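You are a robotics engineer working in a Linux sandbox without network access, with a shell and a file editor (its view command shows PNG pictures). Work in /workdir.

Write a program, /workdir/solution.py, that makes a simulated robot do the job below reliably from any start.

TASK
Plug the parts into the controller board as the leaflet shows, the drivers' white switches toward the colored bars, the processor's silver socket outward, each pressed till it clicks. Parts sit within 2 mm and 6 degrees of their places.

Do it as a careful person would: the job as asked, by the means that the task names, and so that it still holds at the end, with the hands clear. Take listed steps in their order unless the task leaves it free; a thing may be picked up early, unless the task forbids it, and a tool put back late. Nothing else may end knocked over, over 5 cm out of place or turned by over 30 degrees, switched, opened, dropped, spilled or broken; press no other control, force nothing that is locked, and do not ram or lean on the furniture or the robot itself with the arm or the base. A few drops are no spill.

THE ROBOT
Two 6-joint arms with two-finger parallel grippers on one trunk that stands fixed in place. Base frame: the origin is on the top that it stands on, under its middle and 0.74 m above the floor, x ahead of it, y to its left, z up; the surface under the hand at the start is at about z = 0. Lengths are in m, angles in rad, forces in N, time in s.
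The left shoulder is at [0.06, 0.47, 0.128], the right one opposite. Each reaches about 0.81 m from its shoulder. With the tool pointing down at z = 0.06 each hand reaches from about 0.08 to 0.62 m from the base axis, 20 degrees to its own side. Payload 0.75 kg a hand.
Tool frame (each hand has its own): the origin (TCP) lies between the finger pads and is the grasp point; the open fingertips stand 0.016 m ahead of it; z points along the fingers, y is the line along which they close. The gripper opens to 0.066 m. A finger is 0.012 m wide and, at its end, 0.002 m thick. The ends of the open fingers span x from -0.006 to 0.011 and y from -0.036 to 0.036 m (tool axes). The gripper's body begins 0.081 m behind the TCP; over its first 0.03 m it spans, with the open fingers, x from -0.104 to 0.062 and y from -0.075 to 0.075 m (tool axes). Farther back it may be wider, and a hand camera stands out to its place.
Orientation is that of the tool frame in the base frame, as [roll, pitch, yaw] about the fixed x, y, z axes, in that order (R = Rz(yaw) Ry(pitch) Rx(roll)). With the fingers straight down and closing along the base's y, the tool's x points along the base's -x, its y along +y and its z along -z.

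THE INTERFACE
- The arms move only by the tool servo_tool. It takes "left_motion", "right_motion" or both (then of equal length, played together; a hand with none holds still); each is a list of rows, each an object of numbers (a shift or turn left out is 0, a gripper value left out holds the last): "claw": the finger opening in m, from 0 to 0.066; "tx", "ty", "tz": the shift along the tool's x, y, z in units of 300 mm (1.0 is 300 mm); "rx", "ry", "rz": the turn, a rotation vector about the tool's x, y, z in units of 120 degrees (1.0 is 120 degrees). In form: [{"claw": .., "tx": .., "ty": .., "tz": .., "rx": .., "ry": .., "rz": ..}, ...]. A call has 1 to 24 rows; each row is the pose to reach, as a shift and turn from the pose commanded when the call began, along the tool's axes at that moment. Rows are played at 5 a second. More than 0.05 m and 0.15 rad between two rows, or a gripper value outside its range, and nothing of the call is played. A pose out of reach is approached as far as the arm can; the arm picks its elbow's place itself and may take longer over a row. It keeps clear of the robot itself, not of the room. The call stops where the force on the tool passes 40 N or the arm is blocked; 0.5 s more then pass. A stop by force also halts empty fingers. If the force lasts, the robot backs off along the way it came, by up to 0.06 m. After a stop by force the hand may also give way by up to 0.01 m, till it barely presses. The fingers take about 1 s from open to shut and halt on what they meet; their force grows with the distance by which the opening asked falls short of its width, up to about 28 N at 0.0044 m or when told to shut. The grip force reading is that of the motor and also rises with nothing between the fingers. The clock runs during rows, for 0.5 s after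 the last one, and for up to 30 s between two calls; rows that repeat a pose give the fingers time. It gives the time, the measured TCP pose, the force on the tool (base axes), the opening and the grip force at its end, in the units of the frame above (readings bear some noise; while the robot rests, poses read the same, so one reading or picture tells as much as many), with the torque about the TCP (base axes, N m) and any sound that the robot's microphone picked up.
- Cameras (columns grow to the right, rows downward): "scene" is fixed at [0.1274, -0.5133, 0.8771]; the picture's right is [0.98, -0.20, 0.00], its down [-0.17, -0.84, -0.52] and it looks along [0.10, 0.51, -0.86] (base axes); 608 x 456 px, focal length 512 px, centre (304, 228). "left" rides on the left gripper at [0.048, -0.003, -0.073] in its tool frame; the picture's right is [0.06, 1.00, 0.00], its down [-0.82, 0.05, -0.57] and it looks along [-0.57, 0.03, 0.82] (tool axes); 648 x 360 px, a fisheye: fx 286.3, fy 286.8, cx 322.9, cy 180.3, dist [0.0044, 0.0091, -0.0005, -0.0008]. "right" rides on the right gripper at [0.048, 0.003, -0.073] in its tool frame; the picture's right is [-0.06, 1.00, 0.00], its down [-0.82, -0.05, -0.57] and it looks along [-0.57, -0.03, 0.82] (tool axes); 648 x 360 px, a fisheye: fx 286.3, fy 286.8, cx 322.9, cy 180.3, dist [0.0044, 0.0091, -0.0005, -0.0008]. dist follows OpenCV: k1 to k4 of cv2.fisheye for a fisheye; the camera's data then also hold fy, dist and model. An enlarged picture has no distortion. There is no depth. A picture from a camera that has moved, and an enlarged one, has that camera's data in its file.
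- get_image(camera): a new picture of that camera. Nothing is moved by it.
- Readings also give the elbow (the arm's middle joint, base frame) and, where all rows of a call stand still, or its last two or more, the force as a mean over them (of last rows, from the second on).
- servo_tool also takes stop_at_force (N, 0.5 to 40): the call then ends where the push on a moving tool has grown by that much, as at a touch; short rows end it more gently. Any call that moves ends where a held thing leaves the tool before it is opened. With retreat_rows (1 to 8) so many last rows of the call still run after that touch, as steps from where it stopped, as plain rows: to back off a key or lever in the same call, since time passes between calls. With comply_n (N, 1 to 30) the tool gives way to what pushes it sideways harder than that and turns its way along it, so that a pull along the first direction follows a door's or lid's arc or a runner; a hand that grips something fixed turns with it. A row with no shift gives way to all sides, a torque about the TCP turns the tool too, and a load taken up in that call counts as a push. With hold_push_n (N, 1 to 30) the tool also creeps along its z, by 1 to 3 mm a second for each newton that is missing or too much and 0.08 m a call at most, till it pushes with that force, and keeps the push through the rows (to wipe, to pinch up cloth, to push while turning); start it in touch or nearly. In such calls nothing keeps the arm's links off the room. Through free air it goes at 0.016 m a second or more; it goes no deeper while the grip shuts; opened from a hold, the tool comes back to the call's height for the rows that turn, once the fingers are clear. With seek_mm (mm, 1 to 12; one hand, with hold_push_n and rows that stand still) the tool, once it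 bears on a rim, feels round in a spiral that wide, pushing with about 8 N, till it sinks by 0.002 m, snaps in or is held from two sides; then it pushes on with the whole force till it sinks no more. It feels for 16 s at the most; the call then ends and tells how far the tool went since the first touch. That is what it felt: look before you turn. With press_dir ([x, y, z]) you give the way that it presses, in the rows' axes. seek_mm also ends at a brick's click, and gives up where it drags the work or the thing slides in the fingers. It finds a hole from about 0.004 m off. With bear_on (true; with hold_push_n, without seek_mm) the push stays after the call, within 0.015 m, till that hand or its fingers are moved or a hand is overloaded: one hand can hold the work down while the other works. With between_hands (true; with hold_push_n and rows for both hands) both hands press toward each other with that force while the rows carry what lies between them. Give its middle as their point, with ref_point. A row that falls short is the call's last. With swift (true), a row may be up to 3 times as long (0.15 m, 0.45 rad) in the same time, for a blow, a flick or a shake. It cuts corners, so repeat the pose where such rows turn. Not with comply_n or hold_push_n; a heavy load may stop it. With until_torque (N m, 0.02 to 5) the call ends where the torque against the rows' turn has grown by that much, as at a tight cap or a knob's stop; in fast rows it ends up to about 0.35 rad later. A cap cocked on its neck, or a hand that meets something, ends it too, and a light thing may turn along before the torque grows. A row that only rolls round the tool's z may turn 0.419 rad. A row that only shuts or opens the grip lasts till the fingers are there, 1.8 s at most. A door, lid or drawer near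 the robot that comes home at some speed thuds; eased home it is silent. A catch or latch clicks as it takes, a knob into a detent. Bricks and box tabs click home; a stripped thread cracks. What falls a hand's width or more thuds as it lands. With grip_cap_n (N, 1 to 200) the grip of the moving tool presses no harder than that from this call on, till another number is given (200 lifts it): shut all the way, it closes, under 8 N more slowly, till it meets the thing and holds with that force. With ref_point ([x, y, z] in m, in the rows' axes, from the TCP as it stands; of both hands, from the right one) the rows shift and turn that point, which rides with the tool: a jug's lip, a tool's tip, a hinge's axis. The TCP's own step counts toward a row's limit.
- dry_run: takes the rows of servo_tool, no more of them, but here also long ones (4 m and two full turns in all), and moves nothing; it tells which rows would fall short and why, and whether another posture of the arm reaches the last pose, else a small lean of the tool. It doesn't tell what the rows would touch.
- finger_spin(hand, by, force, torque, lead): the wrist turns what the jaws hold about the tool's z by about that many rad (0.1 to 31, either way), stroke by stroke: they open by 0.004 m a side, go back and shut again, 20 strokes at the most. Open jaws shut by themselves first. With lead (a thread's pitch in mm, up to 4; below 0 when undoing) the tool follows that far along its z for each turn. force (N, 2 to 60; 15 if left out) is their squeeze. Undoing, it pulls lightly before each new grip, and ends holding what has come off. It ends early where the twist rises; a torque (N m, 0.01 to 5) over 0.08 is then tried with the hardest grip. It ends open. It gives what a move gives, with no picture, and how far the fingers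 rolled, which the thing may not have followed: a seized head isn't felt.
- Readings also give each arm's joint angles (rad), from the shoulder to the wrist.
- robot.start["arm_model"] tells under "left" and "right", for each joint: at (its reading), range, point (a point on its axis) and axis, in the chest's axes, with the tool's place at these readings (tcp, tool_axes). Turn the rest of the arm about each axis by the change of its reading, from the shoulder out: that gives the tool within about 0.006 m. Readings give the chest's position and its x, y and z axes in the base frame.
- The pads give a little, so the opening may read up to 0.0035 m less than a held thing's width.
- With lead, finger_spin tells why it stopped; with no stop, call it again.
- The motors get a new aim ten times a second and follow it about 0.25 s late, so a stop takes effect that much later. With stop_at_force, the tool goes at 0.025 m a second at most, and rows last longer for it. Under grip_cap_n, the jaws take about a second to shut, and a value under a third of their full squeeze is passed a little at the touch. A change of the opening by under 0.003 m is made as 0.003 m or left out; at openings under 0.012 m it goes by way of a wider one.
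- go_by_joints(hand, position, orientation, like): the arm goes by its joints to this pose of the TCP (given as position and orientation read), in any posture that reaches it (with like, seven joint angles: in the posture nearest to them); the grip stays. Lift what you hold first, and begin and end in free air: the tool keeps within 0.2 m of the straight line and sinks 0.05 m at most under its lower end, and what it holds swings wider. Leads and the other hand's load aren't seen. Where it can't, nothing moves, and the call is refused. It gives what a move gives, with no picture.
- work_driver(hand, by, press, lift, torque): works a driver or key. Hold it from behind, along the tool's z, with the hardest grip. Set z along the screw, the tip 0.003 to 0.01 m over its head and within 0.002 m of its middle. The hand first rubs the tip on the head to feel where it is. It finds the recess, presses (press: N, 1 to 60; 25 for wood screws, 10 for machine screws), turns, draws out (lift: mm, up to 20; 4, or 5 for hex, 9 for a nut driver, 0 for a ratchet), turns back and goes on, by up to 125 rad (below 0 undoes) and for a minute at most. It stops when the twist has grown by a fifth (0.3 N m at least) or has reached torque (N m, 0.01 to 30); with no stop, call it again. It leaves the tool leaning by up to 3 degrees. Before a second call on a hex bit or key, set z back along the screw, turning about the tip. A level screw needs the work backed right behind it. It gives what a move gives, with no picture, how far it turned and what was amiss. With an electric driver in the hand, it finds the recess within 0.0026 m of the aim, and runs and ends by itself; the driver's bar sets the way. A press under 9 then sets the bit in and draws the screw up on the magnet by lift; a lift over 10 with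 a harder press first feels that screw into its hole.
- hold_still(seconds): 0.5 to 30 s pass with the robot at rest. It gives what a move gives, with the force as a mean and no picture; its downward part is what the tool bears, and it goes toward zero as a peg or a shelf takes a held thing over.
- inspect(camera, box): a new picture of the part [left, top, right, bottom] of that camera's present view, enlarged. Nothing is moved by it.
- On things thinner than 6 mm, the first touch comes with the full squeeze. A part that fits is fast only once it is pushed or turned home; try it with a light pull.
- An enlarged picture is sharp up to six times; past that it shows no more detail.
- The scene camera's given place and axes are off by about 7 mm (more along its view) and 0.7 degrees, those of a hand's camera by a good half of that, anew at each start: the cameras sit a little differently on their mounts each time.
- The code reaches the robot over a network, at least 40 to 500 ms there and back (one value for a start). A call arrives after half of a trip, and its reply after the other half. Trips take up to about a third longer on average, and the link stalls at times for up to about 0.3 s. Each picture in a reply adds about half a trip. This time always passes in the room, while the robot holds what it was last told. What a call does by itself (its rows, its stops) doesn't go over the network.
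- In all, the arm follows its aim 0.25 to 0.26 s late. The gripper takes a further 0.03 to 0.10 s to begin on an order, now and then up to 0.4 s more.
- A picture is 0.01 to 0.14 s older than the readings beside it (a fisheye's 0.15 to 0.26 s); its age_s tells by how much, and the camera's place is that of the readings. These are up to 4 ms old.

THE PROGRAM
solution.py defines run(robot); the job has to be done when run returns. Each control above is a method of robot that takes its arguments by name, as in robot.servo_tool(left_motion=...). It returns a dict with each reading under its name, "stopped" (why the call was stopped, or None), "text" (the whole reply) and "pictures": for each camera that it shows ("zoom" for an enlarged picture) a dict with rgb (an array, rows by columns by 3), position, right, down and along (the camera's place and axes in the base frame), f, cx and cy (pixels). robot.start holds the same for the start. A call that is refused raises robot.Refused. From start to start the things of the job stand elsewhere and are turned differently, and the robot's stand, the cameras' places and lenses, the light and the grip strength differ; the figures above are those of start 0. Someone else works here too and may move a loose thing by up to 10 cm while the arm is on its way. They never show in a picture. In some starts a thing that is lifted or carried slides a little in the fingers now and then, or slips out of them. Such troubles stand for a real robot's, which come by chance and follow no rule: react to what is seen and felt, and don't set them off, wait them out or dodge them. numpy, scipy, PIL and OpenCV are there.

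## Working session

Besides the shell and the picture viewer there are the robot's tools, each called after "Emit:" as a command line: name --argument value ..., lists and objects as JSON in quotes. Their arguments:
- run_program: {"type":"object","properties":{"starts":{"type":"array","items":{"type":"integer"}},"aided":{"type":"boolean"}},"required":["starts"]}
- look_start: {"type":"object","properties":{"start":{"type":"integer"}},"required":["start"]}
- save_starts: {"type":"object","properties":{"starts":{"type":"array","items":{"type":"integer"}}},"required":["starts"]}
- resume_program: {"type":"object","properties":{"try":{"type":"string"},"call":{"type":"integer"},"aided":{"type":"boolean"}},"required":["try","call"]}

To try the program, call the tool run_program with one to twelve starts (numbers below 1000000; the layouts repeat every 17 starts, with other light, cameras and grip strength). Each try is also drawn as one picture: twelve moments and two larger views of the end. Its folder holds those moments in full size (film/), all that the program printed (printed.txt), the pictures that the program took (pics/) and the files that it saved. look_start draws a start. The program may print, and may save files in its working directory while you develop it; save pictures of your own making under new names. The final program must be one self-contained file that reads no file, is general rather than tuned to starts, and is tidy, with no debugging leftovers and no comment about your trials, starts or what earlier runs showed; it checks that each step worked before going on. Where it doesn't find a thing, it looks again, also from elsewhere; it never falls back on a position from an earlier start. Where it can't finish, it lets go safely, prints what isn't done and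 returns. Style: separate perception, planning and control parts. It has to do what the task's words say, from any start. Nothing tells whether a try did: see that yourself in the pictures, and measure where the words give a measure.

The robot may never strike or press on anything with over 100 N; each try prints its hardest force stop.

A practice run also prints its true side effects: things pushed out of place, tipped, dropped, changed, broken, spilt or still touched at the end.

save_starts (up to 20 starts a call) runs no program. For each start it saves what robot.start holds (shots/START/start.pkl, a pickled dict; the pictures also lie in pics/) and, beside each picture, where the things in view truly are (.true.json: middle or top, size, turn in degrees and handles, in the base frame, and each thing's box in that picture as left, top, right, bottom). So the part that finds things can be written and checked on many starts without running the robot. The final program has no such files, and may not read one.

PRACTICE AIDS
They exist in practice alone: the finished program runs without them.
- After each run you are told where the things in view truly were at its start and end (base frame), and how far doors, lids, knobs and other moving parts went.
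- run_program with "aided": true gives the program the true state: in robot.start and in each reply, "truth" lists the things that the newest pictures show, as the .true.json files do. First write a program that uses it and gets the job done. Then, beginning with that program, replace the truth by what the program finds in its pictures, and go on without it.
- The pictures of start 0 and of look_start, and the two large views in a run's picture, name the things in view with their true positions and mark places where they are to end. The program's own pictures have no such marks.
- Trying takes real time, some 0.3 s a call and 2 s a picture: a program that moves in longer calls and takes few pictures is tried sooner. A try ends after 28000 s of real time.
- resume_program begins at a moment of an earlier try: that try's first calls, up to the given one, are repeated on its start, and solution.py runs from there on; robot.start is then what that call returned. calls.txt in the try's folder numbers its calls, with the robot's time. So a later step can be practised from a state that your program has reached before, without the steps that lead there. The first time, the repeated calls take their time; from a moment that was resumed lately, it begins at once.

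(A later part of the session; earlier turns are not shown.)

```bash
cd /workdir && cat src/d_fit.py src/e_match.py src/f_calib.py
```

```text
# ======================================================================================
# Perception: pictures and fitting a model to their edges
# ======================================================================================

class Picture:
    """A picture with its lens. Points and rays are in the camera's own axes."""

    def __init__(self, data):
        self.rgb = np.asarray(data["rgb"])
        self.height, self.width = self.rgb.shape[:2]
        self.focal = np.array([data["f"], data.get("fy", data["f"])], float)
        self.centre = np.array([data["cx"], data["cy"]], float) - 0.5
        self.fisheye = np.asarray(data["dist"], float) if data.get("model") == "fisheye" else None
        self.stated_pose = pose(data["position"], Rotation.from_matrix(
            np.c_[data["right"], data["down"], data["along"]]).as_matrix())
        self.smooth = cv2.GaussianBlur(self.rgb.astype(np.float32), (0, 0), 0.8)

    def _bend(self, angle):
        return angle * (1 + sum(k * angle ** (2 * n + 2) for n, k in enumerate(self.fisheye)))

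    def project(self, points):
        points = np.asarray(points, float)
        if self.fisheye is None:
            return self.centre + self.focal * points[..., :2] / np.maximum(points[..., 2:], 1e-6)
        side = np.maximum(np.linalg.norm(points[..., :2], axis=-1, keepdims=True), 1e-9)
        return self.centre + self.focal * points[..., :2] * self._bend(np.arctan2(side, points[..., 2:])) / side

    def rays(self, pixels):
        flat = (np.asarray(pixels, float) - self.centre) / self.focal
        if self.fisheye is None:
            return np.concatenate([flat, np.ones_like(flat[..., :1])], axis=-1)
        bent = np.maximum(np.linalg.norm(flat, axis=-1, keepdims=True), 1e-9)
        angle = bent
        for _ in range(4):
            angle = angle - (self._bend(angle) - bent)
        return np.concatenate([flat / bent * np.sin(angle), np.cos(angle)], axis=-1)

    def shows(self, pixels, border=0):
        inside = np.all((pixels >= border) & (pixels <= np.array([self.width, self.height]) - 1 - border), axis=-1)
        if self.fisheye is not None:
            inside &= np.linalg.norm(pixels - self.centre, axis=-1) < 0.48 * self.width - border
        return inside

    def sample(self, pixels):
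        pixels = pixels.astype(np.float32)
        return cv2.remap(self.smooth, pixels[..., 0], pixels[..., 1], cv2.INTER_LINEAR, borderMode=cv2.BORDER_REPLICATE)


def hidden_by(occluders, points):
    """Which of these points (camera axes) lie behind one of the (shape, pose in the camera) pairs."""
    hidden = np.zeros(len(points), bool)
    for shape, placed in occluders:
        hidden |= shape.cast(inverse(placed)[:3, 3], points @ placed[:3, :3])[0] < 1
    return hidden


class Edges:
    """The model's visible edge samples at one pose, each with the picture's edges found across it."""

    CANDIDATES = 4

    def __init__(self, picture, shape, placed, search, occluders=(), backdrop=None):
        self.picture = picture
        eye = inverse(placed)[:3, 3]
        points = shape.outline_points(eye)
        seen = apply(placed, points)
        index = np.flatnonzero((seen[:, 2] > 0.01) & picture.shows(picture.project(seen), 4))
        index = index[shape.cast(eye, shape.points[index] - eye)[0] > 1 - 0.15 * MM / np.linalg.norm(seen[index], axis=1)]
        index = index[~hidden_by(occluders, seen[index])]
        expected, real = self._contrast(shape, index, eye, backdrop)
        self.index, self.expected = index[real], expected[real]
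        self.points = points[self.index]
        self.printed = ~shape.solid[shape.owner[self.index]]
        self.pixels = picture.project(seen[self.index])
        ahead = picture.project(apply(placed, self.points + 0.1 * MM * shape.tangent[self.index]))
        along = unit(ahead - self.pixels)
        self.normals = np.c_[along[:, 1], -along[:, 0]]
        self.offsets, self.strength = self._search(along, search)

    def _contrast(self, shape, index, eye, backdrop):
        """The change of colour expected across each sample (zero: any), and whether it is an edge at all."""
        rays = shape.points[index] - eye
        aside = unit(np.cross(shape.tangent[index], rays)) * 0.2 * MM
        sides = [shape.cast(eye, rays + sign * aside, prints=True) for sign in (-1, 1)]
        (reach_a, box_a, face_a), (reach_b, box_b, face_b) = sides
        palette = np.vstack([shape.colour, backdrop if backdrop is not None else np.full(3, np.nan)])
        change = np.nan_to_num(np.log(palette[box_b] + 20) - np.log(palette[box_a] + 20))
        size = np.linalg.norm(change, axis=1)
        jump = np.abs(np.minimum(reach_a, 9) - np.minimum(reach_b, 9)) * np.linalg.norm(rays, axis=1) > 2 * MM
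        real = (size > 0) | ((box_a < 0) != (box_b < 0)) | ((box_a >= 0) & ((face_a != face_b) | jump))
        flush = (face_a == face_b) & ~jump
        return unit(change) * ((size > 1.2) | (flush & (size > 0.4)))[:, None], real

    def _search(self, along, search):
        if not len(along):
            return np.zeros((2, 0, self.CANDIDATES))
        steps = np.arange(-search - 2, search + 3, dtype=float)
        line = self.pixels[:, None] + steps[:, None] * self.normals[:, None]
        profile = sum(self.picture.sample(line + k * along[:, None]) for k in (-1.2, 0, 1.2)) / 3
        slope = (profile[:, 2:] - profile[:, :-2]) / np.sqrt(profile.mean(axis=(1, 2)) + 15)[:, None, None]
        response = np.where(self.expected.any(axis=1)[:, None], np.einsum("nsc,nc->ns", slope, self.expected),
                            np.linalg.norm(slope, axis=2))
        before, peak, after = response[:, :-2], response[:, 1:-1], response[:, 2:]
        is_peak = (peak > before) & (peak >= after) & (peak > 0) & self.picture.shows(line[:, 2:-2])
        offsets = steps[2:-2] + np.clip((after - before) / np.maximum(2 * (2 * peak - before - after), 1e-6), -0.5, 0.5)
        strength = is_peak * peak ** 3 / (np.abs(peak) ** 3 + 1.0)
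        best = np.argsort(-strength * np.exp(-0.3 * (offsets / search) ** 2), axis=1)[:, :self.CANDIDATES]
        return np.take_along_axis(offsets, best, 1), np.take_along_axis(strength, best, 1)

    def moved(self, seen):
        """How far the samples have gone across their edges, if they now lie at these camera points."""
        return np.sum((self.picture.project(seen) - self.pixels) * self.normals, axis=-1)

    def pull(self, moved, sigma):
        """For each sample: how far off the picture's edge lies, and the trust in that."""
        miss = self.offsets - moved[:, None]
        weight = self.strength * np.exp(-0.5 * (miss / sigma) ** 2)
        total = weight.sum(axis=1)
        return (weight * miss).sum(axis=1) / (total + 1e-9), total / (total + 0.25)


@dataclass
class Fit:
    pose: np.ndarray          # the model's frame in the camera's axes
    support: float            # the share of its visible edges that the picture bears out
    count: int
    information: np.ndarray   # about the model's origin, in the camera's axes


def best_of(*fits):
    return max(fits, key=lambda fit: fit.support)


def fit_pose(picture, shape, guess, reach, prior=None, occluders=(), backdrop=None):
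    """Moves a model from a guess that is right within about `reach` pixels onto the picture's edges."""
    prior = stiffness(0.03, 0.3) if prior is None else prior
    placed, support, count, information = guess, 0.0, 0, np.zeros((6, 6))
    sigma = max(reach / 2, 1.5)
    while True:
        edges = Edges(picture, shape, placed, int(np.ceil(2.5 * sigma)) + 1, occluders, backdrop)
        count = len(edges.points)
        if count < 20:
            return Fit(placed, 0.0, count, information)
        base = apply(placed, edges.points)
        slopes = np.stack([edges.moved(apply(nudged(placed, step), edges.points)) - edges.moved(base)
                           for step in np.eye(6) * 1e-5], axis=1) / 1e-5
        last = sigma <= 1.5
        for width in np.geomspace(sigma, 0.8 if last else sigma / 2.2, 10):
            miss, trust = edges.pull(edges.moved(apply(placed, edges.points)), width)
            information = (slopes.T * trust) @ slopes / (2 * width) ** 2
            push = (slopes.T * trust) @ miss / (2 * width) ** 2 + prior @ step_between(placed, guess)
            placed = nudged(placed, np.linalg.solve(information + prior, push))
        if last:
            miss = edges.offsets - edges.moved(apply(placed, edges.points))[:, None]
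            support = float(np.mean(np.max(edges.strength * np.exp(-0.5 * (miss / 1.2) ** 2), axis=1)))
            return Fit(placed, support, count, information)
        sigma = max(sigma / 2.2, 1.5)


# ======================================================================================
# Perception: finding a model by its colours
# ======================================================================================

SHADES = {"table": (0.33, 1.35), "black": (0.1, 3.2), "white": (0.55, 1.3), "steel": (0.4, 1.6), "plate": (0.45, 1.4),
          "pcb": (0.35, 1.5), "brass": (0.4, 1.3)}
GLOSSY_SHADES, MOST_GLOSS = (0.25, 1.4), 140


def table_gain(picture):
    """Channel gains that give the table its model colour, or None where too little of it shows."""
    rgb = picture.smooth[::4, ::4].reshape(-1, 3) + 1
    red, green, blue = rgb.T
    table = (blue > 70) & (blue > 1.13 * red) & (blue > 1.02 * green) & (green > 1.04 * red) & (red > 0.3 * blue)
    if table.mean() < 0.04:
        return None
    tint = np.median(rgb[table] / green[table, None], axis=0)
    return np.array(COLOURS["table"]) / (tint * np.percentile(green[table], 70))


def colour_cost(rgb, name):
    """How badly each pixel suits a material in any shade and gloss that it can take: 0 to 1."""
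    colour = np.array(COLOURS[name], np.float32)
    noise = 9 + 0.13 * rgb.max(axis=-1)
    if name not in SHADES:
        tint = colour - colour.mean()
        gloss = rgb.mean(axis=-1) - np.clip(rgb @ tint / (tint @ tint), *GLOSSY_SHADES) * colour.mean()
        rgb = rgb - np.clip(gloss, 0, MOST_GLOSS)[..., None]
    shade = np.clip(rgb @ colour / (colour @ colour), *SHADES.get(name, GLOSSY_SHADES))
    miss = np.sum((rgb - shade[..., None] * colour) ** 2, axis=-1) / noise ** 2
    return (miss / (1 + miss)).astype(np.float32)


class PlanView:
    """A picture laid out on a level plane, as seen from above."""

    def __init__(self, picture, camera, gain, middle, half_size, cell, occluders=()):
        self.eye, self.cell = camera[:3, 3], cell
        steps = np.arange(-int(half_size / cell), int(half_size / cell) + 1) * cell
        self.grid = np.asarray(middle, float) + steps[None, :, None] * X + steps[:, None, None] * Y
        seen = apply(inverse(camera), self.grid)
        pixels = picture.project(seen)
        self.valid = picture.shows(pixels, 1) & (seen[..., 2] > 0.01)
        self.valid[self.valid] = ~hidden_by(occluders, seen[self.valid])
        self.rgb = picture.sample(pixels) * np.asarray(gain, np.float32)
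        self.table_cost = colour_cost(self.rgb, "table")
        self._merits = {}

    def merit(self, name):
        """Per cell, how much better this material explains it than the table does."""
        if name not in self._merits:
            self._merits[name] = (self.table_cost - colour_cost(self.rgb, name)) * self.valid
        return self._merits[name]

    def _cell_of(self, points):
        level = self.grid[0, 0, 2]
        flat = self.eye + (points - self.eye) * (level - self.eye[2]) / np.minimum(points[:, 2:] - self.eye[2], -0.005)
        return (flat - self.grid[0, 0])[:, :2] / self.cell

    def match(self, shape, placed, slide):
        """Slides the model by up to `slide` from a pose. Gives the area that it explains at best, and the pose."""
        cells, reach = self._cell_of(apply(placed, shape.corners)), int(slide / self.cell)
        size = len(self.grid)
        low = np.clip(np.floor(cells.min(axis=0)).astype(int), reach, size - reach - 2)
        high = np.clip(np.ceil(cells.max(axis=0)).astype(int) + 1, low + 1, size - reach)
        window = self.grid[low[1]:high[1], low[0]:high[0]]
        rays = (window.reshape(-1, 3) - self.eye) @ placed[:3, :3]
        which = shape.cast(apply(inverse(placed), self.eye), rays, prints=True)[1].reshape(window.shape[:2])
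        names = np.array([b[2] for b in shape.boxes] + [""])[which]
        score = np.zeros((2 * reach + 1,) * 2, np.float32)
        for name in set(names.ravel()) - {""}:
            region = self.merit(name)[low[1] - reach:high[1] + reach, low[0] - reach:high[0] + reach]
            score += cv2.matchTemplate(region, (names == name).astype(np.float32), cv2.TM_CCORR)
        down, across = np.unravel_index(score.argmax(), score.shape)
        return score.max() * self.cell ** 2, shifted(placed, np.array([across - reach, down - reach, 0]) * self.cell)


# ======================================================================================
# Perception: where the hands and their cameras truly are
# ======================================================================================

def carried(steps, lever):
    """Shifts and turns (columns) about one point, restated for a point that lies `lever` away."""
    return np.vstack([steps[:3] + np.cross(steps[3:].T, lever).T, steps[3:]])


def turned_twice(rotation):
    return np.kron(np.eye(2), rotation)


@dataclass
class Sighting:
    side: str
    angles: np.ndarray
    fit: Fit
    target: str               # "fingers" or "board"


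class Calibration:
    """Solves for each arm's joint offsets and camera mount, and for the board's place, from all sightings."""

    OFFSET_SIGMA = np.array([0.6, 0.8, 1.0, 3, 3, 3]) * DEG
    MOUNT_SIGMA = np.r_[np.full(3, 5 * MM), np.full(3, 0.4 * DEG)]
    ARM_NOISE = np.r_[np.full(3, 0.7 * MM), np.full(3, 0.2 * DEG)]
    PLANAR = [0, 1, 5]

    def __init__(self, chains, mounts):
        self.chains, self.stated_mounts, self.mounts = chains, mounts, dict(mounts)
        self.offsets = {side: np.zeros(6) for side in chains}
        self.columns = {side: slice(12 * n, 12 * n + 12) for n, side in enumerate(chains)}
        self.board, self.sightings = None, []
        self._solve()

    def tool(self, side, angles):
        return self.chains[side].forward(angles + self.offsets[side])

    def camera(self, side, angles):
        return self.tool(side, angles) @ self.mounts[side]

    def angles_for(self, side, tool):
        """What the joints have to read for the tool to be truly at this pose."""
        return self.chains[side].angles(tool) - self.offsets[side]

    def _slopes(self, side, angles, point, on_board):
        """How a thing seen at this point moves with the unknowns, less the board's own motion."""
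        tool = self.tool(side, angles)
        slopes = np.zeros((6, 27))
        slopes[:, self.columns[side]] = np.hstack([
            carried(self.chains[side].jacobian(angles + self.offsets[side]), point - tool[:3, 3]),
            carried(turned_twice(tool[:3, :3]), point - apply(tool, self.mounts[side][:3, 3]))])
        if on_board:
            slopes[self.PLANAR, [24, 25, 26]] = -1
        return slopes

    def spread(self, side, angles, point, on_board=False):
        """The covariance, in the camera's axes, of where a thing known to be at this point will show."""
        slopes = turned_twice(self.camera(side, angles)[:3, :3].T) @ self._slopes(side, angles, point, on_board)
        return slopes @ self.covariance @ slopes.T + np.diag((2 * self.ARM_NOISE) ** 2)

    def surprise(self, side, angles, fit):
        """The squared distance, in standard deviations, of a sighting of the board from what was expected."""
        miss, slopes, noise = self._equations(Sighting(side, angles, fit, "board"))
        return miss @ np.linalg.solve(slopes @ self.covariance @ slopes.T + noise, miss)

    def board_sightings(self, side):
        return sum(sighting.side == side and sighting.target == "board" for sighting in self.sightings)

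    def learn(self, side, angles, fit, target):
        self.sightings.append(Sighting(side, angles, fit, target))
        for _ in range(2 if len(self.sightings) < 20 else 1):
            self._solve()

    def _equations(self, sighting):
        side, target = sighting.side, sighting.target
        noise = np.linalg.inv(sighting.fit.information + stiffness(1, 3))
        if target == "fingers":
            mount = self.mounts[side]
            seen, axes = mount @ sighting.fit.pose, turned_twice(mount[:3, :3])
            slopes = np.zeros((6, 27))
            slopes[:, self.columns[side]][:, 6:] = carried(np.eye(6), seen[:3, 3] - mount[:3, 3])
            floor = np.r_[np.full(3, 0.1 * MM), np.full(3, 0.5 * DEG)]
            return step_between(seen, np.eye(4)), slopes, axes @ noise @ axes.T + np.diag(floor ** 2)
        camera = self.camera(side, sighting.angles)
        seen, axes = camera @ sighting.fit.pose, turned_twice(camera[:3, :3])
        return (step_between(seen, self.board), self._slopes(side, sighting.angles, seen[:3, 3], True),
                axes @ noise @ axes.T + np.diag(self.ARM_NOISE ** 2))

    def _solve(self):
        weights = 1 / np.r_[np.tile(np.r_[self.OFFSET_SIGMA, self.MOUNT_SIGMA], 2), 0.05, 0.05, 0.2] ** 2
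        normal, push = np.diag(weights), np.zeros(27)
        for side, columns in self.columns.items():
            push[columns] = weights[columns] * np.r_[-self.offsets[side], step_between(self.mounts[side], self.stated_mounts[side])]
        for sighting in self.sightings:
            miss, slopes, noise = self._equations(sighting)
            trust = np.linalg.inv(noise)
            trust /= np.sqrt(1 + miss @ trust @ miss / 25) if len(self.sightings) > 8 else 1
            normal += slopes.T @ trust @ slopes
            push += slopes.T @ trust @ miss
        self.covariance = np.linalg.inv(normal)
        step = self.covariance @ push
        for side, columns in self.columns.items():
            self.offsets[side] = self.offsets[side] + step[columns][:6]
            self.mounts[side] = nudged(self.mounts[side], step[columns][6:])
        if self.board is not None:
            self.board = nudged(self.board, np.r_[step[24:26], 0, 0, 0, step[26]])
```

```bash
cd /workdir && cat src/g_scene.py src/h_chain.py src/i_room.py
```

```text
# ======================================================================================
# Perception: the board and the parts
# ======================================================================================

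TABLE_COLOUR = np.array(COLOURS["table"], float)
CIRCUIT_BOARD = Shape([box("pcb", 0, 0, (PCB_TOP - 1.6, PCB_TOP + 2), 273, 163)], spacing=20)
BOARD_OUTLINE = Shape([box("plate", 0, 0, (0, 2), 300, 190)] + CIRCUIT_BOARD.boxes, spacing=20)


@dataclass(eq=False)
class Part:
    kind: Kind
    pose: np.ndarray
    support: float = 1.0      # how well its last picture bore it out

    @property
    def middle(self):
        return apply(self.pose, self.kind.shape.middle)

    @property
    def solid(self):
        return self.kind.shape, self.pose


class View:
    """A hand camera's picture, with what it takes to place it in the room."""

    def __init__(self, calibration, side, angles, opening, picture, gain):
        self.calibration, self.side, self.angles, self.picture, self.gain = calibration, side, angles, picture, gain
        self.fingers = fingers(opening, 0.075)

    @property
    def camera(self):
        return self.calibration.camera(self.side, self.angles)

    def occluders(self, solids=()):
        """The fingers and these (shape, pose in the room) pairs, placed in the camera's axes."""
        to_camera = inverse(self.camera)
        return [(self.fingers, inverse(self.calibration.mounts[self.side]))] + [(s, to_camera @ p) for s, p in solids]

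    def plan(self, middle, half_size, cell, solids=()):
        return PlanView(self.picture, self.camera, self.gain, middle, half_size, cell, self.occluders(solids))

    def aim_point(self, level):
        """Where the middle of the picture meets a level plane."""
        camera = self.camera
        ray = camera[:3, :3] @ unit(self.picture.rays([self.picture.width / 2, self.picture.height / 2]))
        return camera[:3, 3] + ray * (level - camera[2, 3]) / min(ray[2], -0.5)

    def pixels_for(self, length, point):
        return length * self.picture.focal[0] / np.linalg.norm(point - self.camera[:3, 3])

    def shows_clearly(self, part, solids=()):
        corners = apply(inverse(self.camera) @ part.pose, part.kind.shape.corners)
        inside = self.picture.shows(self.picture.project(corners), 6) & (corners[:, 2] > 0.02)
        return inside.all() and hidden_by(self.occluders(solids), corners).mean() < 0.15


def search_board(view, around, slide, yaws, solids=()):
    """Looks for the board within `slide` of a point."""
    plan = view.plan(around * (1, 1, 0) + PCB_TOP * MM * Z, slide + 0.19, 0.004, solids)
    matches = sorted((plan.match(PLAIN_BOARD, pose(around * (1, 1, 0), about_z(yaw)), slide) for yaw in yaws),
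                     key=lambda match: -match[0])
    fit = best_of(*(fit_board(view, guess, 0.016, solids) for _, guess in matches[:4]))
    for reach in (0.012, 0.006):
        fit = best_of(fit, fit_board(view, view.camera @ fit.pose, reach, solids))
    return fit


def fit_board(view, guess, reach, solids=()):
    spread = view.calibration.spread(view.side, view.angles, guess[:3, 3], on_board=True)
    pixels = np.clip(view.pixels_for(reach, view.aim_point(PCB_TOP * MM)), 6, 24)
    return fit_pose(view.picture, BOARD, inverse(view.camera) @ guess, pixels, np.linalg.inv(4 * spread),
                    view.occluders(solids))


def fit_resting(view, kind, guess, solids=()):
    """Fits a part that lies on the table within a few millimetres of a guess."""
    axes = turned_twice(view.camera[:3, :3].T)
    prior = axes @ stiffness([0.01, 0.01, 0.002], [0.015, 0.015, 0.3]) @ axes.T
    return fit_pose(view.picture, kind.shape, inverse(view.camera) @ guess,
                    np.clip(view.pixels_for(0.003, guess[:3, 3]), 5, 20), prior, view.occluders(solids), TABLE_COLOUR)


def spots(plan, marked):
    """The middles of the marked patches that are of a part's size and lie beside bare table."""
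    square = np.ones((3, 3), np.uint8)
    patches = cv2.morphologyEx(cv2.morphologyEx(np.uint8(marked), cv2.MORPH_CLOSE, square), cv2.MORPH_OPEN, square)
    _, labels, stats, _ = cv2.connectedComponentsWithStats(patches)
    areas = stats[:, cv2.CC_STAT_AREA] * (plan.cell / MM) ** 2
    for label in np.flatnonzero((areas > 50) & (areas < 4500)):
        patch = np.uint8(labels == label)
        ring = (cv2.dilate(patch, square, iterations=int(0.014 / plan.cell)) > patch) & plan.valid
        if label and np.sum(plan.table_cost[ring] < 0.5) > 0.25 * ring.sum():
            yield plan.grid[patch > 0].mean(axis=0)


def traced(view, part, solids):
    """A grid over the part's place in the picture: its colours, the model's box there (-1: none), and if in sight."""
    shape, placed = part.kind.shape, inverse(view.camera) @ part.pose
    corners = view.picture.project(apply(placed, shape.corners))
    rim = view.pixels_for(0.004, part.middle)
    pixels = np.stack(np.meshgrid(*np.linspace(corners.min(axis=0) - rim, corners.max(axis=0) + rim, 40).T), axis=-1)
    rays = view.picture.rays(pixels).reshape(-1, 3)
    reach, which, _ = shape.cast(inverse(placed)[:3, 3], rays @ placed[:3, :3], prints=True)
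    hidden = hidden_by(view.occluders(solids), rays * np.minimum(reach, 1)[:, None]).reshape(40, 40)
    return view.picture.sample(pixels) * view.gain, which.reshape(40, 40), view.picture.shows(pixels) & ~hidden


def has_its_colour(view, part, solids):
    """Whether the picture has the part's telling colour where the part should show it, and not around it."""
    rgb, which, visible = traced(view, part, solids)
    telling = np.array([b[2] == part.kind.colour for b in part.kind.shape.boxes] + [False])[which] & visible
    around = (cv2.dilate(np.uint8(which >= 0), np.ones((5, 5), np.uint8)) == 0) & visible
    own = colour_cost(rgb, part.kind.colour)
    if part.kind is not RELAY and np.sum((colour_cost(rgb, "table") - own)[around] > 0.45) > 0.15 * around.sum():
        return False
    return telling.sum() < 10 or all(own[telling].mean() <= colour_cost(rgb[telling], name).mean() + 0.05
                                     for name in ("table", "green", "blue", "gold", "red"))


def is_gone(view, part, solids):
    """Whether the picture shows bare table over much of the part's place."""
    rgb, which, visible = traced(view, part, solids)
    inside = (which >= 0) & visible
    return np.sum(colour_cost(rgb[inside], "table") < 0.4) > 0.5 * np.sum(which >= 0)


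def confirm(view, kind, guess, rest, solids):
    """The part as it lies on the table near a guess, if the picture bears it out; else None."""
    fit = fit_resting(view, kind, guess, solids)
    part = Part(kind, levelled(view.camera @ fit.pose, rest), fit.support)
    return part if fit.support > 0.5 and has_its_colour(view, part, solids) else None


def identify(view, spot, solids, any_way_up=False):
    """The part that best explains the picture at a spot, or None."""
    plan = view.plan(spot, 0.08, 0.0016, solids)
    matches = []
    for kind in KINDS:
        if np.sum(plan.merit(kind.colour) > 0.3) * plan.cell ** 2 < 30 * MM ** 2:
            continue
        for rest in kind.rests if any_way_up else [kind.usual_rest]:
            half_turn = kind.symmetric and abs(rest[2, 2]) > 0.99
            for yaw in np.arange(0, 180 if half_turn else 360, 15) * DEG:
                placed = pose(rotation=about_z(yaw)) @ rest
                placed = shifted(placed, (spot - apply(placed, kind.shape.middle)) * (1, 1, 0))
                area, placed = plan.match(kind.shape, placed, 0.02)
                if area > 40 * MM ** 2 and covers(view, (kind.shape, placed), spot):
                    matches.append((area, Part(kind, placed), rest))
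    matches.sort(key=lambda match: -match[0])
    tried, parts = [], []
    for area, guess, rest in matches:
        if area < 0.55 * matches[0][0] or len(tried) == (12 if any_way_up else 6):
            break
        if not any(guess.kind is other.kind and gap(guess.pose, other.pose)[1] < 20 * DEG for other in tried):
            tried.append(guess)
            parts.append(confirm(view, guess.kind, guess.pose, rest, solids))
    best = max(filter(None, parts), key=lambda part: part.support, default=None)
    return best if best and best.support > 0.55 and view.shows_clearly(best, solids) else None


def covers(view, solid, spot):
    """Whether a thing's outline in the picture holds a point."""
    shape, placed = solid
    eye = apply(inverse(placed), view.camera[:3, 3])
    ray = apply(inverse(placed), spot) - eye
    ends = (np.array([shape.corners.min(axis=0) - MM, shape.corners.max(axis=0) + MM]) - eye) / ray
    return ends.min(axis=0).max() < ends.max(axis=0).min()


def find_parts(view, solids, any_way_up=False):
    """The loose parts that a picture shows clearly around these known things."""
    plan = view.plan(view.aim_point(0.008), min(0.3, 1.3 * view.camera[2, 3]), 0.002, solids)
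    marks = [(plan.table_cost > 0.55) & plan.valid] + [plan.merit(kind.colour) > 0.35 for kind in KINDS]
    found, tried = [], []
    for spot in (spot for marked in marks for spot in spots(plan, marked)):
        known = list(solids) + [part.solid for part in found]
        if all(np.linalg.norm(spot - other) > 0.008 for other in tried) and not any(covers(view, s, spot) for s in known):
            tried.append(spot)
            found += filter(None, [identify(view, spot, known, any_way_up)])
    return found


class Ground:
    """What the pictures have shown of the table top: where it is bare, and where something else is."""

    MIDDLE, HALF_SIZE, CELL = np.array([0.36, 0, 0]), 0.722, 0.004

    def __init__(self):
        self.bare = self.seen = False

    def add(self, view, solids):
        plan = view.plan(self.MIDDLE, self.HALF_SIZE, self.CELL, solids)
        steep = np.linalg.norm((plan.grid - plan.eye)[..., :2], axis=-1) < 1.6 * plan.eye[2]
        self.grid = plan.grid
        self.bare = self.bare | (plan.valid & steep & (plan.table_cost < 0.4))
        self.seen = self.seen | (plan.valid & steep)


class Scene:
    """What is known of the board, the parts on it and the parts around it."""

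    def __init__(self, calibration):
        self.calibration, self.ground = calibration, Ground()
        self.loose = []
        self.placed = {}      # the slots that hold a part, with the pose of each on the board
        self.clicked = set()

    @property
    def board(self):
        return self.calibration.board

    def placed_solids(self):
        return [(slot.kind.shape, self.board @ seat) for slot, seat in self.placed.items()]

    def solids(self, without=None):
        return ([(CIRCUIT_BOARD, self.board)] + self.placed_solids()
                + [part.solid for part in self.loose if part is not without])

    def take_in(self, view, any_way_up=False):
        """Brings the loose parts and the ground up to date with a picture."""
        doubtful = []
        for part in list(self.loose):
            others = self.solids(without=part)
            clear = view.shows_clearly(part, others)
            again = confirm(view, part.kind, part.pose, part.pose, others) if clear else None
            if again:
                part.pose, part.support = again.pose, again.support
            elif is_gone(view, part, others):
                self.loose.remove(part)
            elif clear:
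                doubtful.append(part)
        self.loose = [part for part in self.loose if part not in doubtful]
        found = find_parts(view, self.solids(), any_way_up)
        self.loose += found + [Part(part.kind, part.pose, 0.0) for part in doubtful
                               if all(np.linalg.norm(part.middle - new.middle) > 0.015 for new in found)]
        self.ground.add(view, self.solids() + [(BOARD_OUTLINE, self.board)])


# ======================================================================================
# Planning: the arm's kinematics
# ======================================================================================

POINTING_DOWN = np.diag([-1.0, 1, -1])


class Chain:
    """An arm by its angles: azimuth, upper arm's rise, elbow's bend, forearm roll, wrist pitch, hand roll."""

    FLANGE = np.array([[0, 0, 1.0], [0, 1, 0], [-1, 0, 0]])
    LOW = np.array([-2.9, 0.2, 0.2, -1.7, 0.25, -2.98])
    HIGH = np.array([2.9, 2.6, 2.8, 1.7, 2.14, 2.98])

    def __init__(self, model, chest):
        points = np.array(model["point"]) + chest
        self.shoulder = points[1]
        self.upper = np.linalg.norm(points[3] - points[1])
        self.fore = np.linalg.norm(points[5] - points[3])
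        self.hand = np.linalg.norm(np.array(model["tcp"]) + chest - points[5])

    def forward(self, angles):
        upper = about_z(angles[0]) @ about_y(-angles[1])
        fore = upper @ about_y(angles[2])
        hand = fore @ about_x(angles[3]) @ about_y(angles[4]) @ about_x(angles[5])
        tip = self.shoulder + self.upper * upper[:, 0] + self.fore * fore[:, 0] + self.hand * hand[:, 0]
        return pose(tip, hand @ self.FLANGE)

    def angles(self, tool):
        """The angles for a pose. Beyond the arm's reach the elbow's bend comes out below zero."""
        wrist = tool[:3, 3] - self.hand * tool[:3, 2] - self.shoulder
        span = np.linalg.norm(wrist)
        cosine = (span ** 2 - self.upper ** 2 - self.fore ** 2) / (2 * self.upper * self.fore)
        bend = np.arccos(max(cosine, -1)) if cosine <= 1 else -np.arccosh(cosine)
        rise = np.arcsin(wrist[2] / span) + np.arctan2(self.fore * np.sin(bend), self.upper + self.fore * np.cos(bend))
        hand = (about_z(heading(wrist)) @ about_y(bend - rise)).T @ tool[:3, :3] @ self.FLANGE.T
        return np.array([heading(wrist), rise, bend, np.arctan2(hand[1, 0], -hand[2, 0]),
                         np.arccos(np.clip(hand[0, 0], -1, 1)), np.arctan2(hand[0, 1], hand[0, 2])])

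    def room(self, angles):
        """How far the joint nearest to a limit is from it."""
        return min(np.min(angles - self.LOW), np.min(self.HIGH - angles))

    def jacobian(self, angles):
        here = self.forward(angles)
        return np.stack([step_between(here, self.forward(angles + step)) for step in np.eye(6) * 1e-5], axis=1) / 1e-5


# ======================================================================================
# Planning: room for the hand, and ways to hold the parts
# ======================================================================================

def lattice(*ranges):
    """Points about 16 mm apart that fill a box, which is given by its ranges in mm."""
    axes = [np.linspace(low, high, int(np.ceil((high - low) / 16)) + 1) for low, high in ranges]
    return np.array(list(itertools.product(*axes))) * MM


HAND_BODY = np.vstack([lattice((-104, -55), (-25, 25), (-137, -97)), lattice((40, 62), (-18, 18), (-95, -76)),
                       lattice((-30, 30), (-75, 75), (-110, -80)), lattice((-35, 35), (-35, 35), (-235, -125))[::2],
                       lattice((-18, 30), (-40, 40), (-40, -40)), lattice((-30, 25), (-48, 48), (-55, -55))])


@lru_cache(maxsize=None)
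def finger_points(opening):
    sections = [finger_section(opening, side, back * MM) for side in (-1, 1) for back in (0, 2, 4, 7, 10, 14, 19, 25, 32, 40)]
    return np.vstack([np.linspace(section[a], section[b], 5) for section in sections for a, b in ((0, 1), (2, 3))])


class HeightMap:
    """How high things stand at each spot of the table."""

    CELL = Ground.CELL / 2
    LEAFLET_SLOPE = 1.55

    def __init__(self, scene, without=None):
        self.origin = scene.ground.grid[0, 0, :2] - self.CELL / 2
        self.heights = np.kron(self._furniture(scene), np.ones((2, 2), np.float32))
        for chain in scene.calibration.chains.values():
            self._post(chain.shoulder, 0.125, 0.02)
            self._post(chain.shoulder, 0.065, 0.4)
        self._post(np.zeros(3), 0.055, 0.05)
        self._post(np.zeros(3), 0.035, 1.0)
        self._stamp(PLAIN_BOARD, scene.board)
        for shape, placed in scene.placed_solids() + [part.solid for part in scene.loose if part is not without]:
            self._stamp(shape, placed)
        self.snug = cv2.dilate(self.heights, np.ones((3, 3), np.uint8))
        self.roomy = cv2.dilate(self.heights, cv2.getStructuringElement(cv2.MORPH_ELLIPSE, (15, 15))) + 6 * MM

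    def _furniture(self, scene):
        """Small unknown things count as low. Large ones rise away from the robot, as the leaning leaflet does."""
        ground = scene.ground
        flat = ground.grid[..., :2]
        taken = ~ground.bare & (ground.seen | (flat[..., 0] > 0.25))
        on_board = np.abs(apply(inverse(scene.board), ground.grid))
        taken &= (on_board[..., 0] > 0.155) | (on_board[..., 1] > 0.1)
        known = ([(np.zeros(3), 0.075)] + [(chain.shoulder, 0.15) for chain in scene.calibration.chains.values()]
                 + [(part.middle, part.kind.shape.radius + 0.006) for part in scene.loose])
        for middle, radius in known:
            taken &= np.linalg.norm(flat - middle[:2], axis=-1) > radius
        square = np.ones((3, 3), np.uint8)
        taken = cv2.morphologyEx(cv2.morphologyEx(np.uint8(taken), cv2.MORPH_CLOSE, square), cv2.MORPH_OPEN, square)
        _, labels, stats, _ = cv2.connectedComponentsWithStats(taken)
        large = (stats[labels, cv2.CC_STAT_AREA] * Ground.CELL ** 2 > 0.01) & (taken > 0)
        depth = np.cumsum(large, axis=1) * Ground.CELL * large
        return np.float32(np.clip(self.LEAFLET_SLOPE * depth, 0.02, 0.27) * (large | (taken > 0) & ground.seen))

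    def _cells(self, points):
        return (points[..., :2] - self.origin) / self.CELL

    def _fill(self, outline, height):
        cells = self._cells(outline)
        low = np.clip(np.floor(cells.min(axis=0)).astype(int), 0, len(self.heights) - 1)
        high = np.maximum(np.ceil(cells.max(axis=0)).astype(int), low) + 1
        window = self.heights[low[1]:high[1], low[0]:high[0]]
        layer = np.zeros_like(window)
        cv2.fillConvexPoly(layer, cv2.convexHull(np.int32(np.round((cells - low) * 16))), float(height), shift=4)
        np.maximum(window, layer, out=window)

    def _post(self, middle, radius, height):
        angles = np.arange(24) * 15 * DEG
        self._fill(middle[:2] + radius * np.c_[np.cos(angles), np.sin(angles)], height)

    def _stamp(self, shape, placed):
        for corners in apply(placed, shape.corners).reshape(-1, 8, 3):
            self._fill(corners, corners[:, 2].max())

    def clearance(self, points, layer):
        across, down = np.clip(np.round(self._cells(points)).astype(int), 0, len(layer) - 1).T
        return np.min(points[:, 2] - layer[down, across])

    def admits(self, tool, opening):
        """Whether the hand has room at this pose, and so all the way straight down to it."""
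        return (self.clearance(apply(tool, finger_points(opening)), self.snug) > 0
                and self.clearance(apply(tool, HAND_BODY), self.roomy) > 0)


@dataclass(frozen=True, eq=False)
class Grip:
    tool: np.ndarray          # the tool's pose in the part's frame
    width: float
    cost: float
    central: bool             # whether a push from this grip goes through the middle of the pins

    @property
    def opening(self):
        return self.width + 11 * MM


def handles(kind):
    """Pairs of faces to pinch: the closing axis, the width, the spot (mm), and how much less it is liked."""
    if kind is BLOCK:
        return [(Y, 13.9, (0, 0, 13.5), 0), (X, 21, (0, 0, 13.5), 0.05)]
    if kind in (BLUE_DRIVER, GOLD_DRIVER):
        return [(X, 18.1, (0, 1.5, 15), 0), (Y, 21, (0, 4.5, 17), 0.7), (X, 24, (0, 0, 9.3), 2), (Y, 32, (0, 0, 9.3), 2)]
    if kind is PROCESSOR:
        return [(Y, 15.9, (-16.5, 0, 15.5), 0), (X, 21, (-20.55, 0, 16), 1), (Y, 19.7, (0, 0, 9.3), 2)]
    if kind is RELAY:
        return [(X, 25.9, (0, 0, 24), 0), (Y, 25.8, (0, 0, 24), 0)]
    return [(X, 18, (0, 0, 11), 0), (Y, 4.6, (0, 0, 12), 0.5)]


@lru_cache(maxsize=None)
def grips_for(kind):
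    """All grips, from every side, in which the fingers touch the part at their tips alone."""
    grips = []
    for (axis, width, spot, cost), angle, sign in itertools.product(handles(kind), range(0, 360, 10), (1, -1)):
        approach = turn(axis, angle * DEG) @ -Z
        rotation = np.c_[np.cross(sign * axis, approach), sign * axis, approach]
        central = np.hypot(*spot[:2]) < 5
        for short in (0, 3.2) if width == 18 else (0,):
            tool = pose((np.array(spot) - short * approach) * MM - rotation @ FINGERTIP, rotation)
            if not kind.shape.holds(apply(shifted(tool, MM * approach), finger_points((width + 1.5) * MM))):
                grips.append(Grip(tool, width * MM, cost + 0.1 * short, central))
    return grips
```

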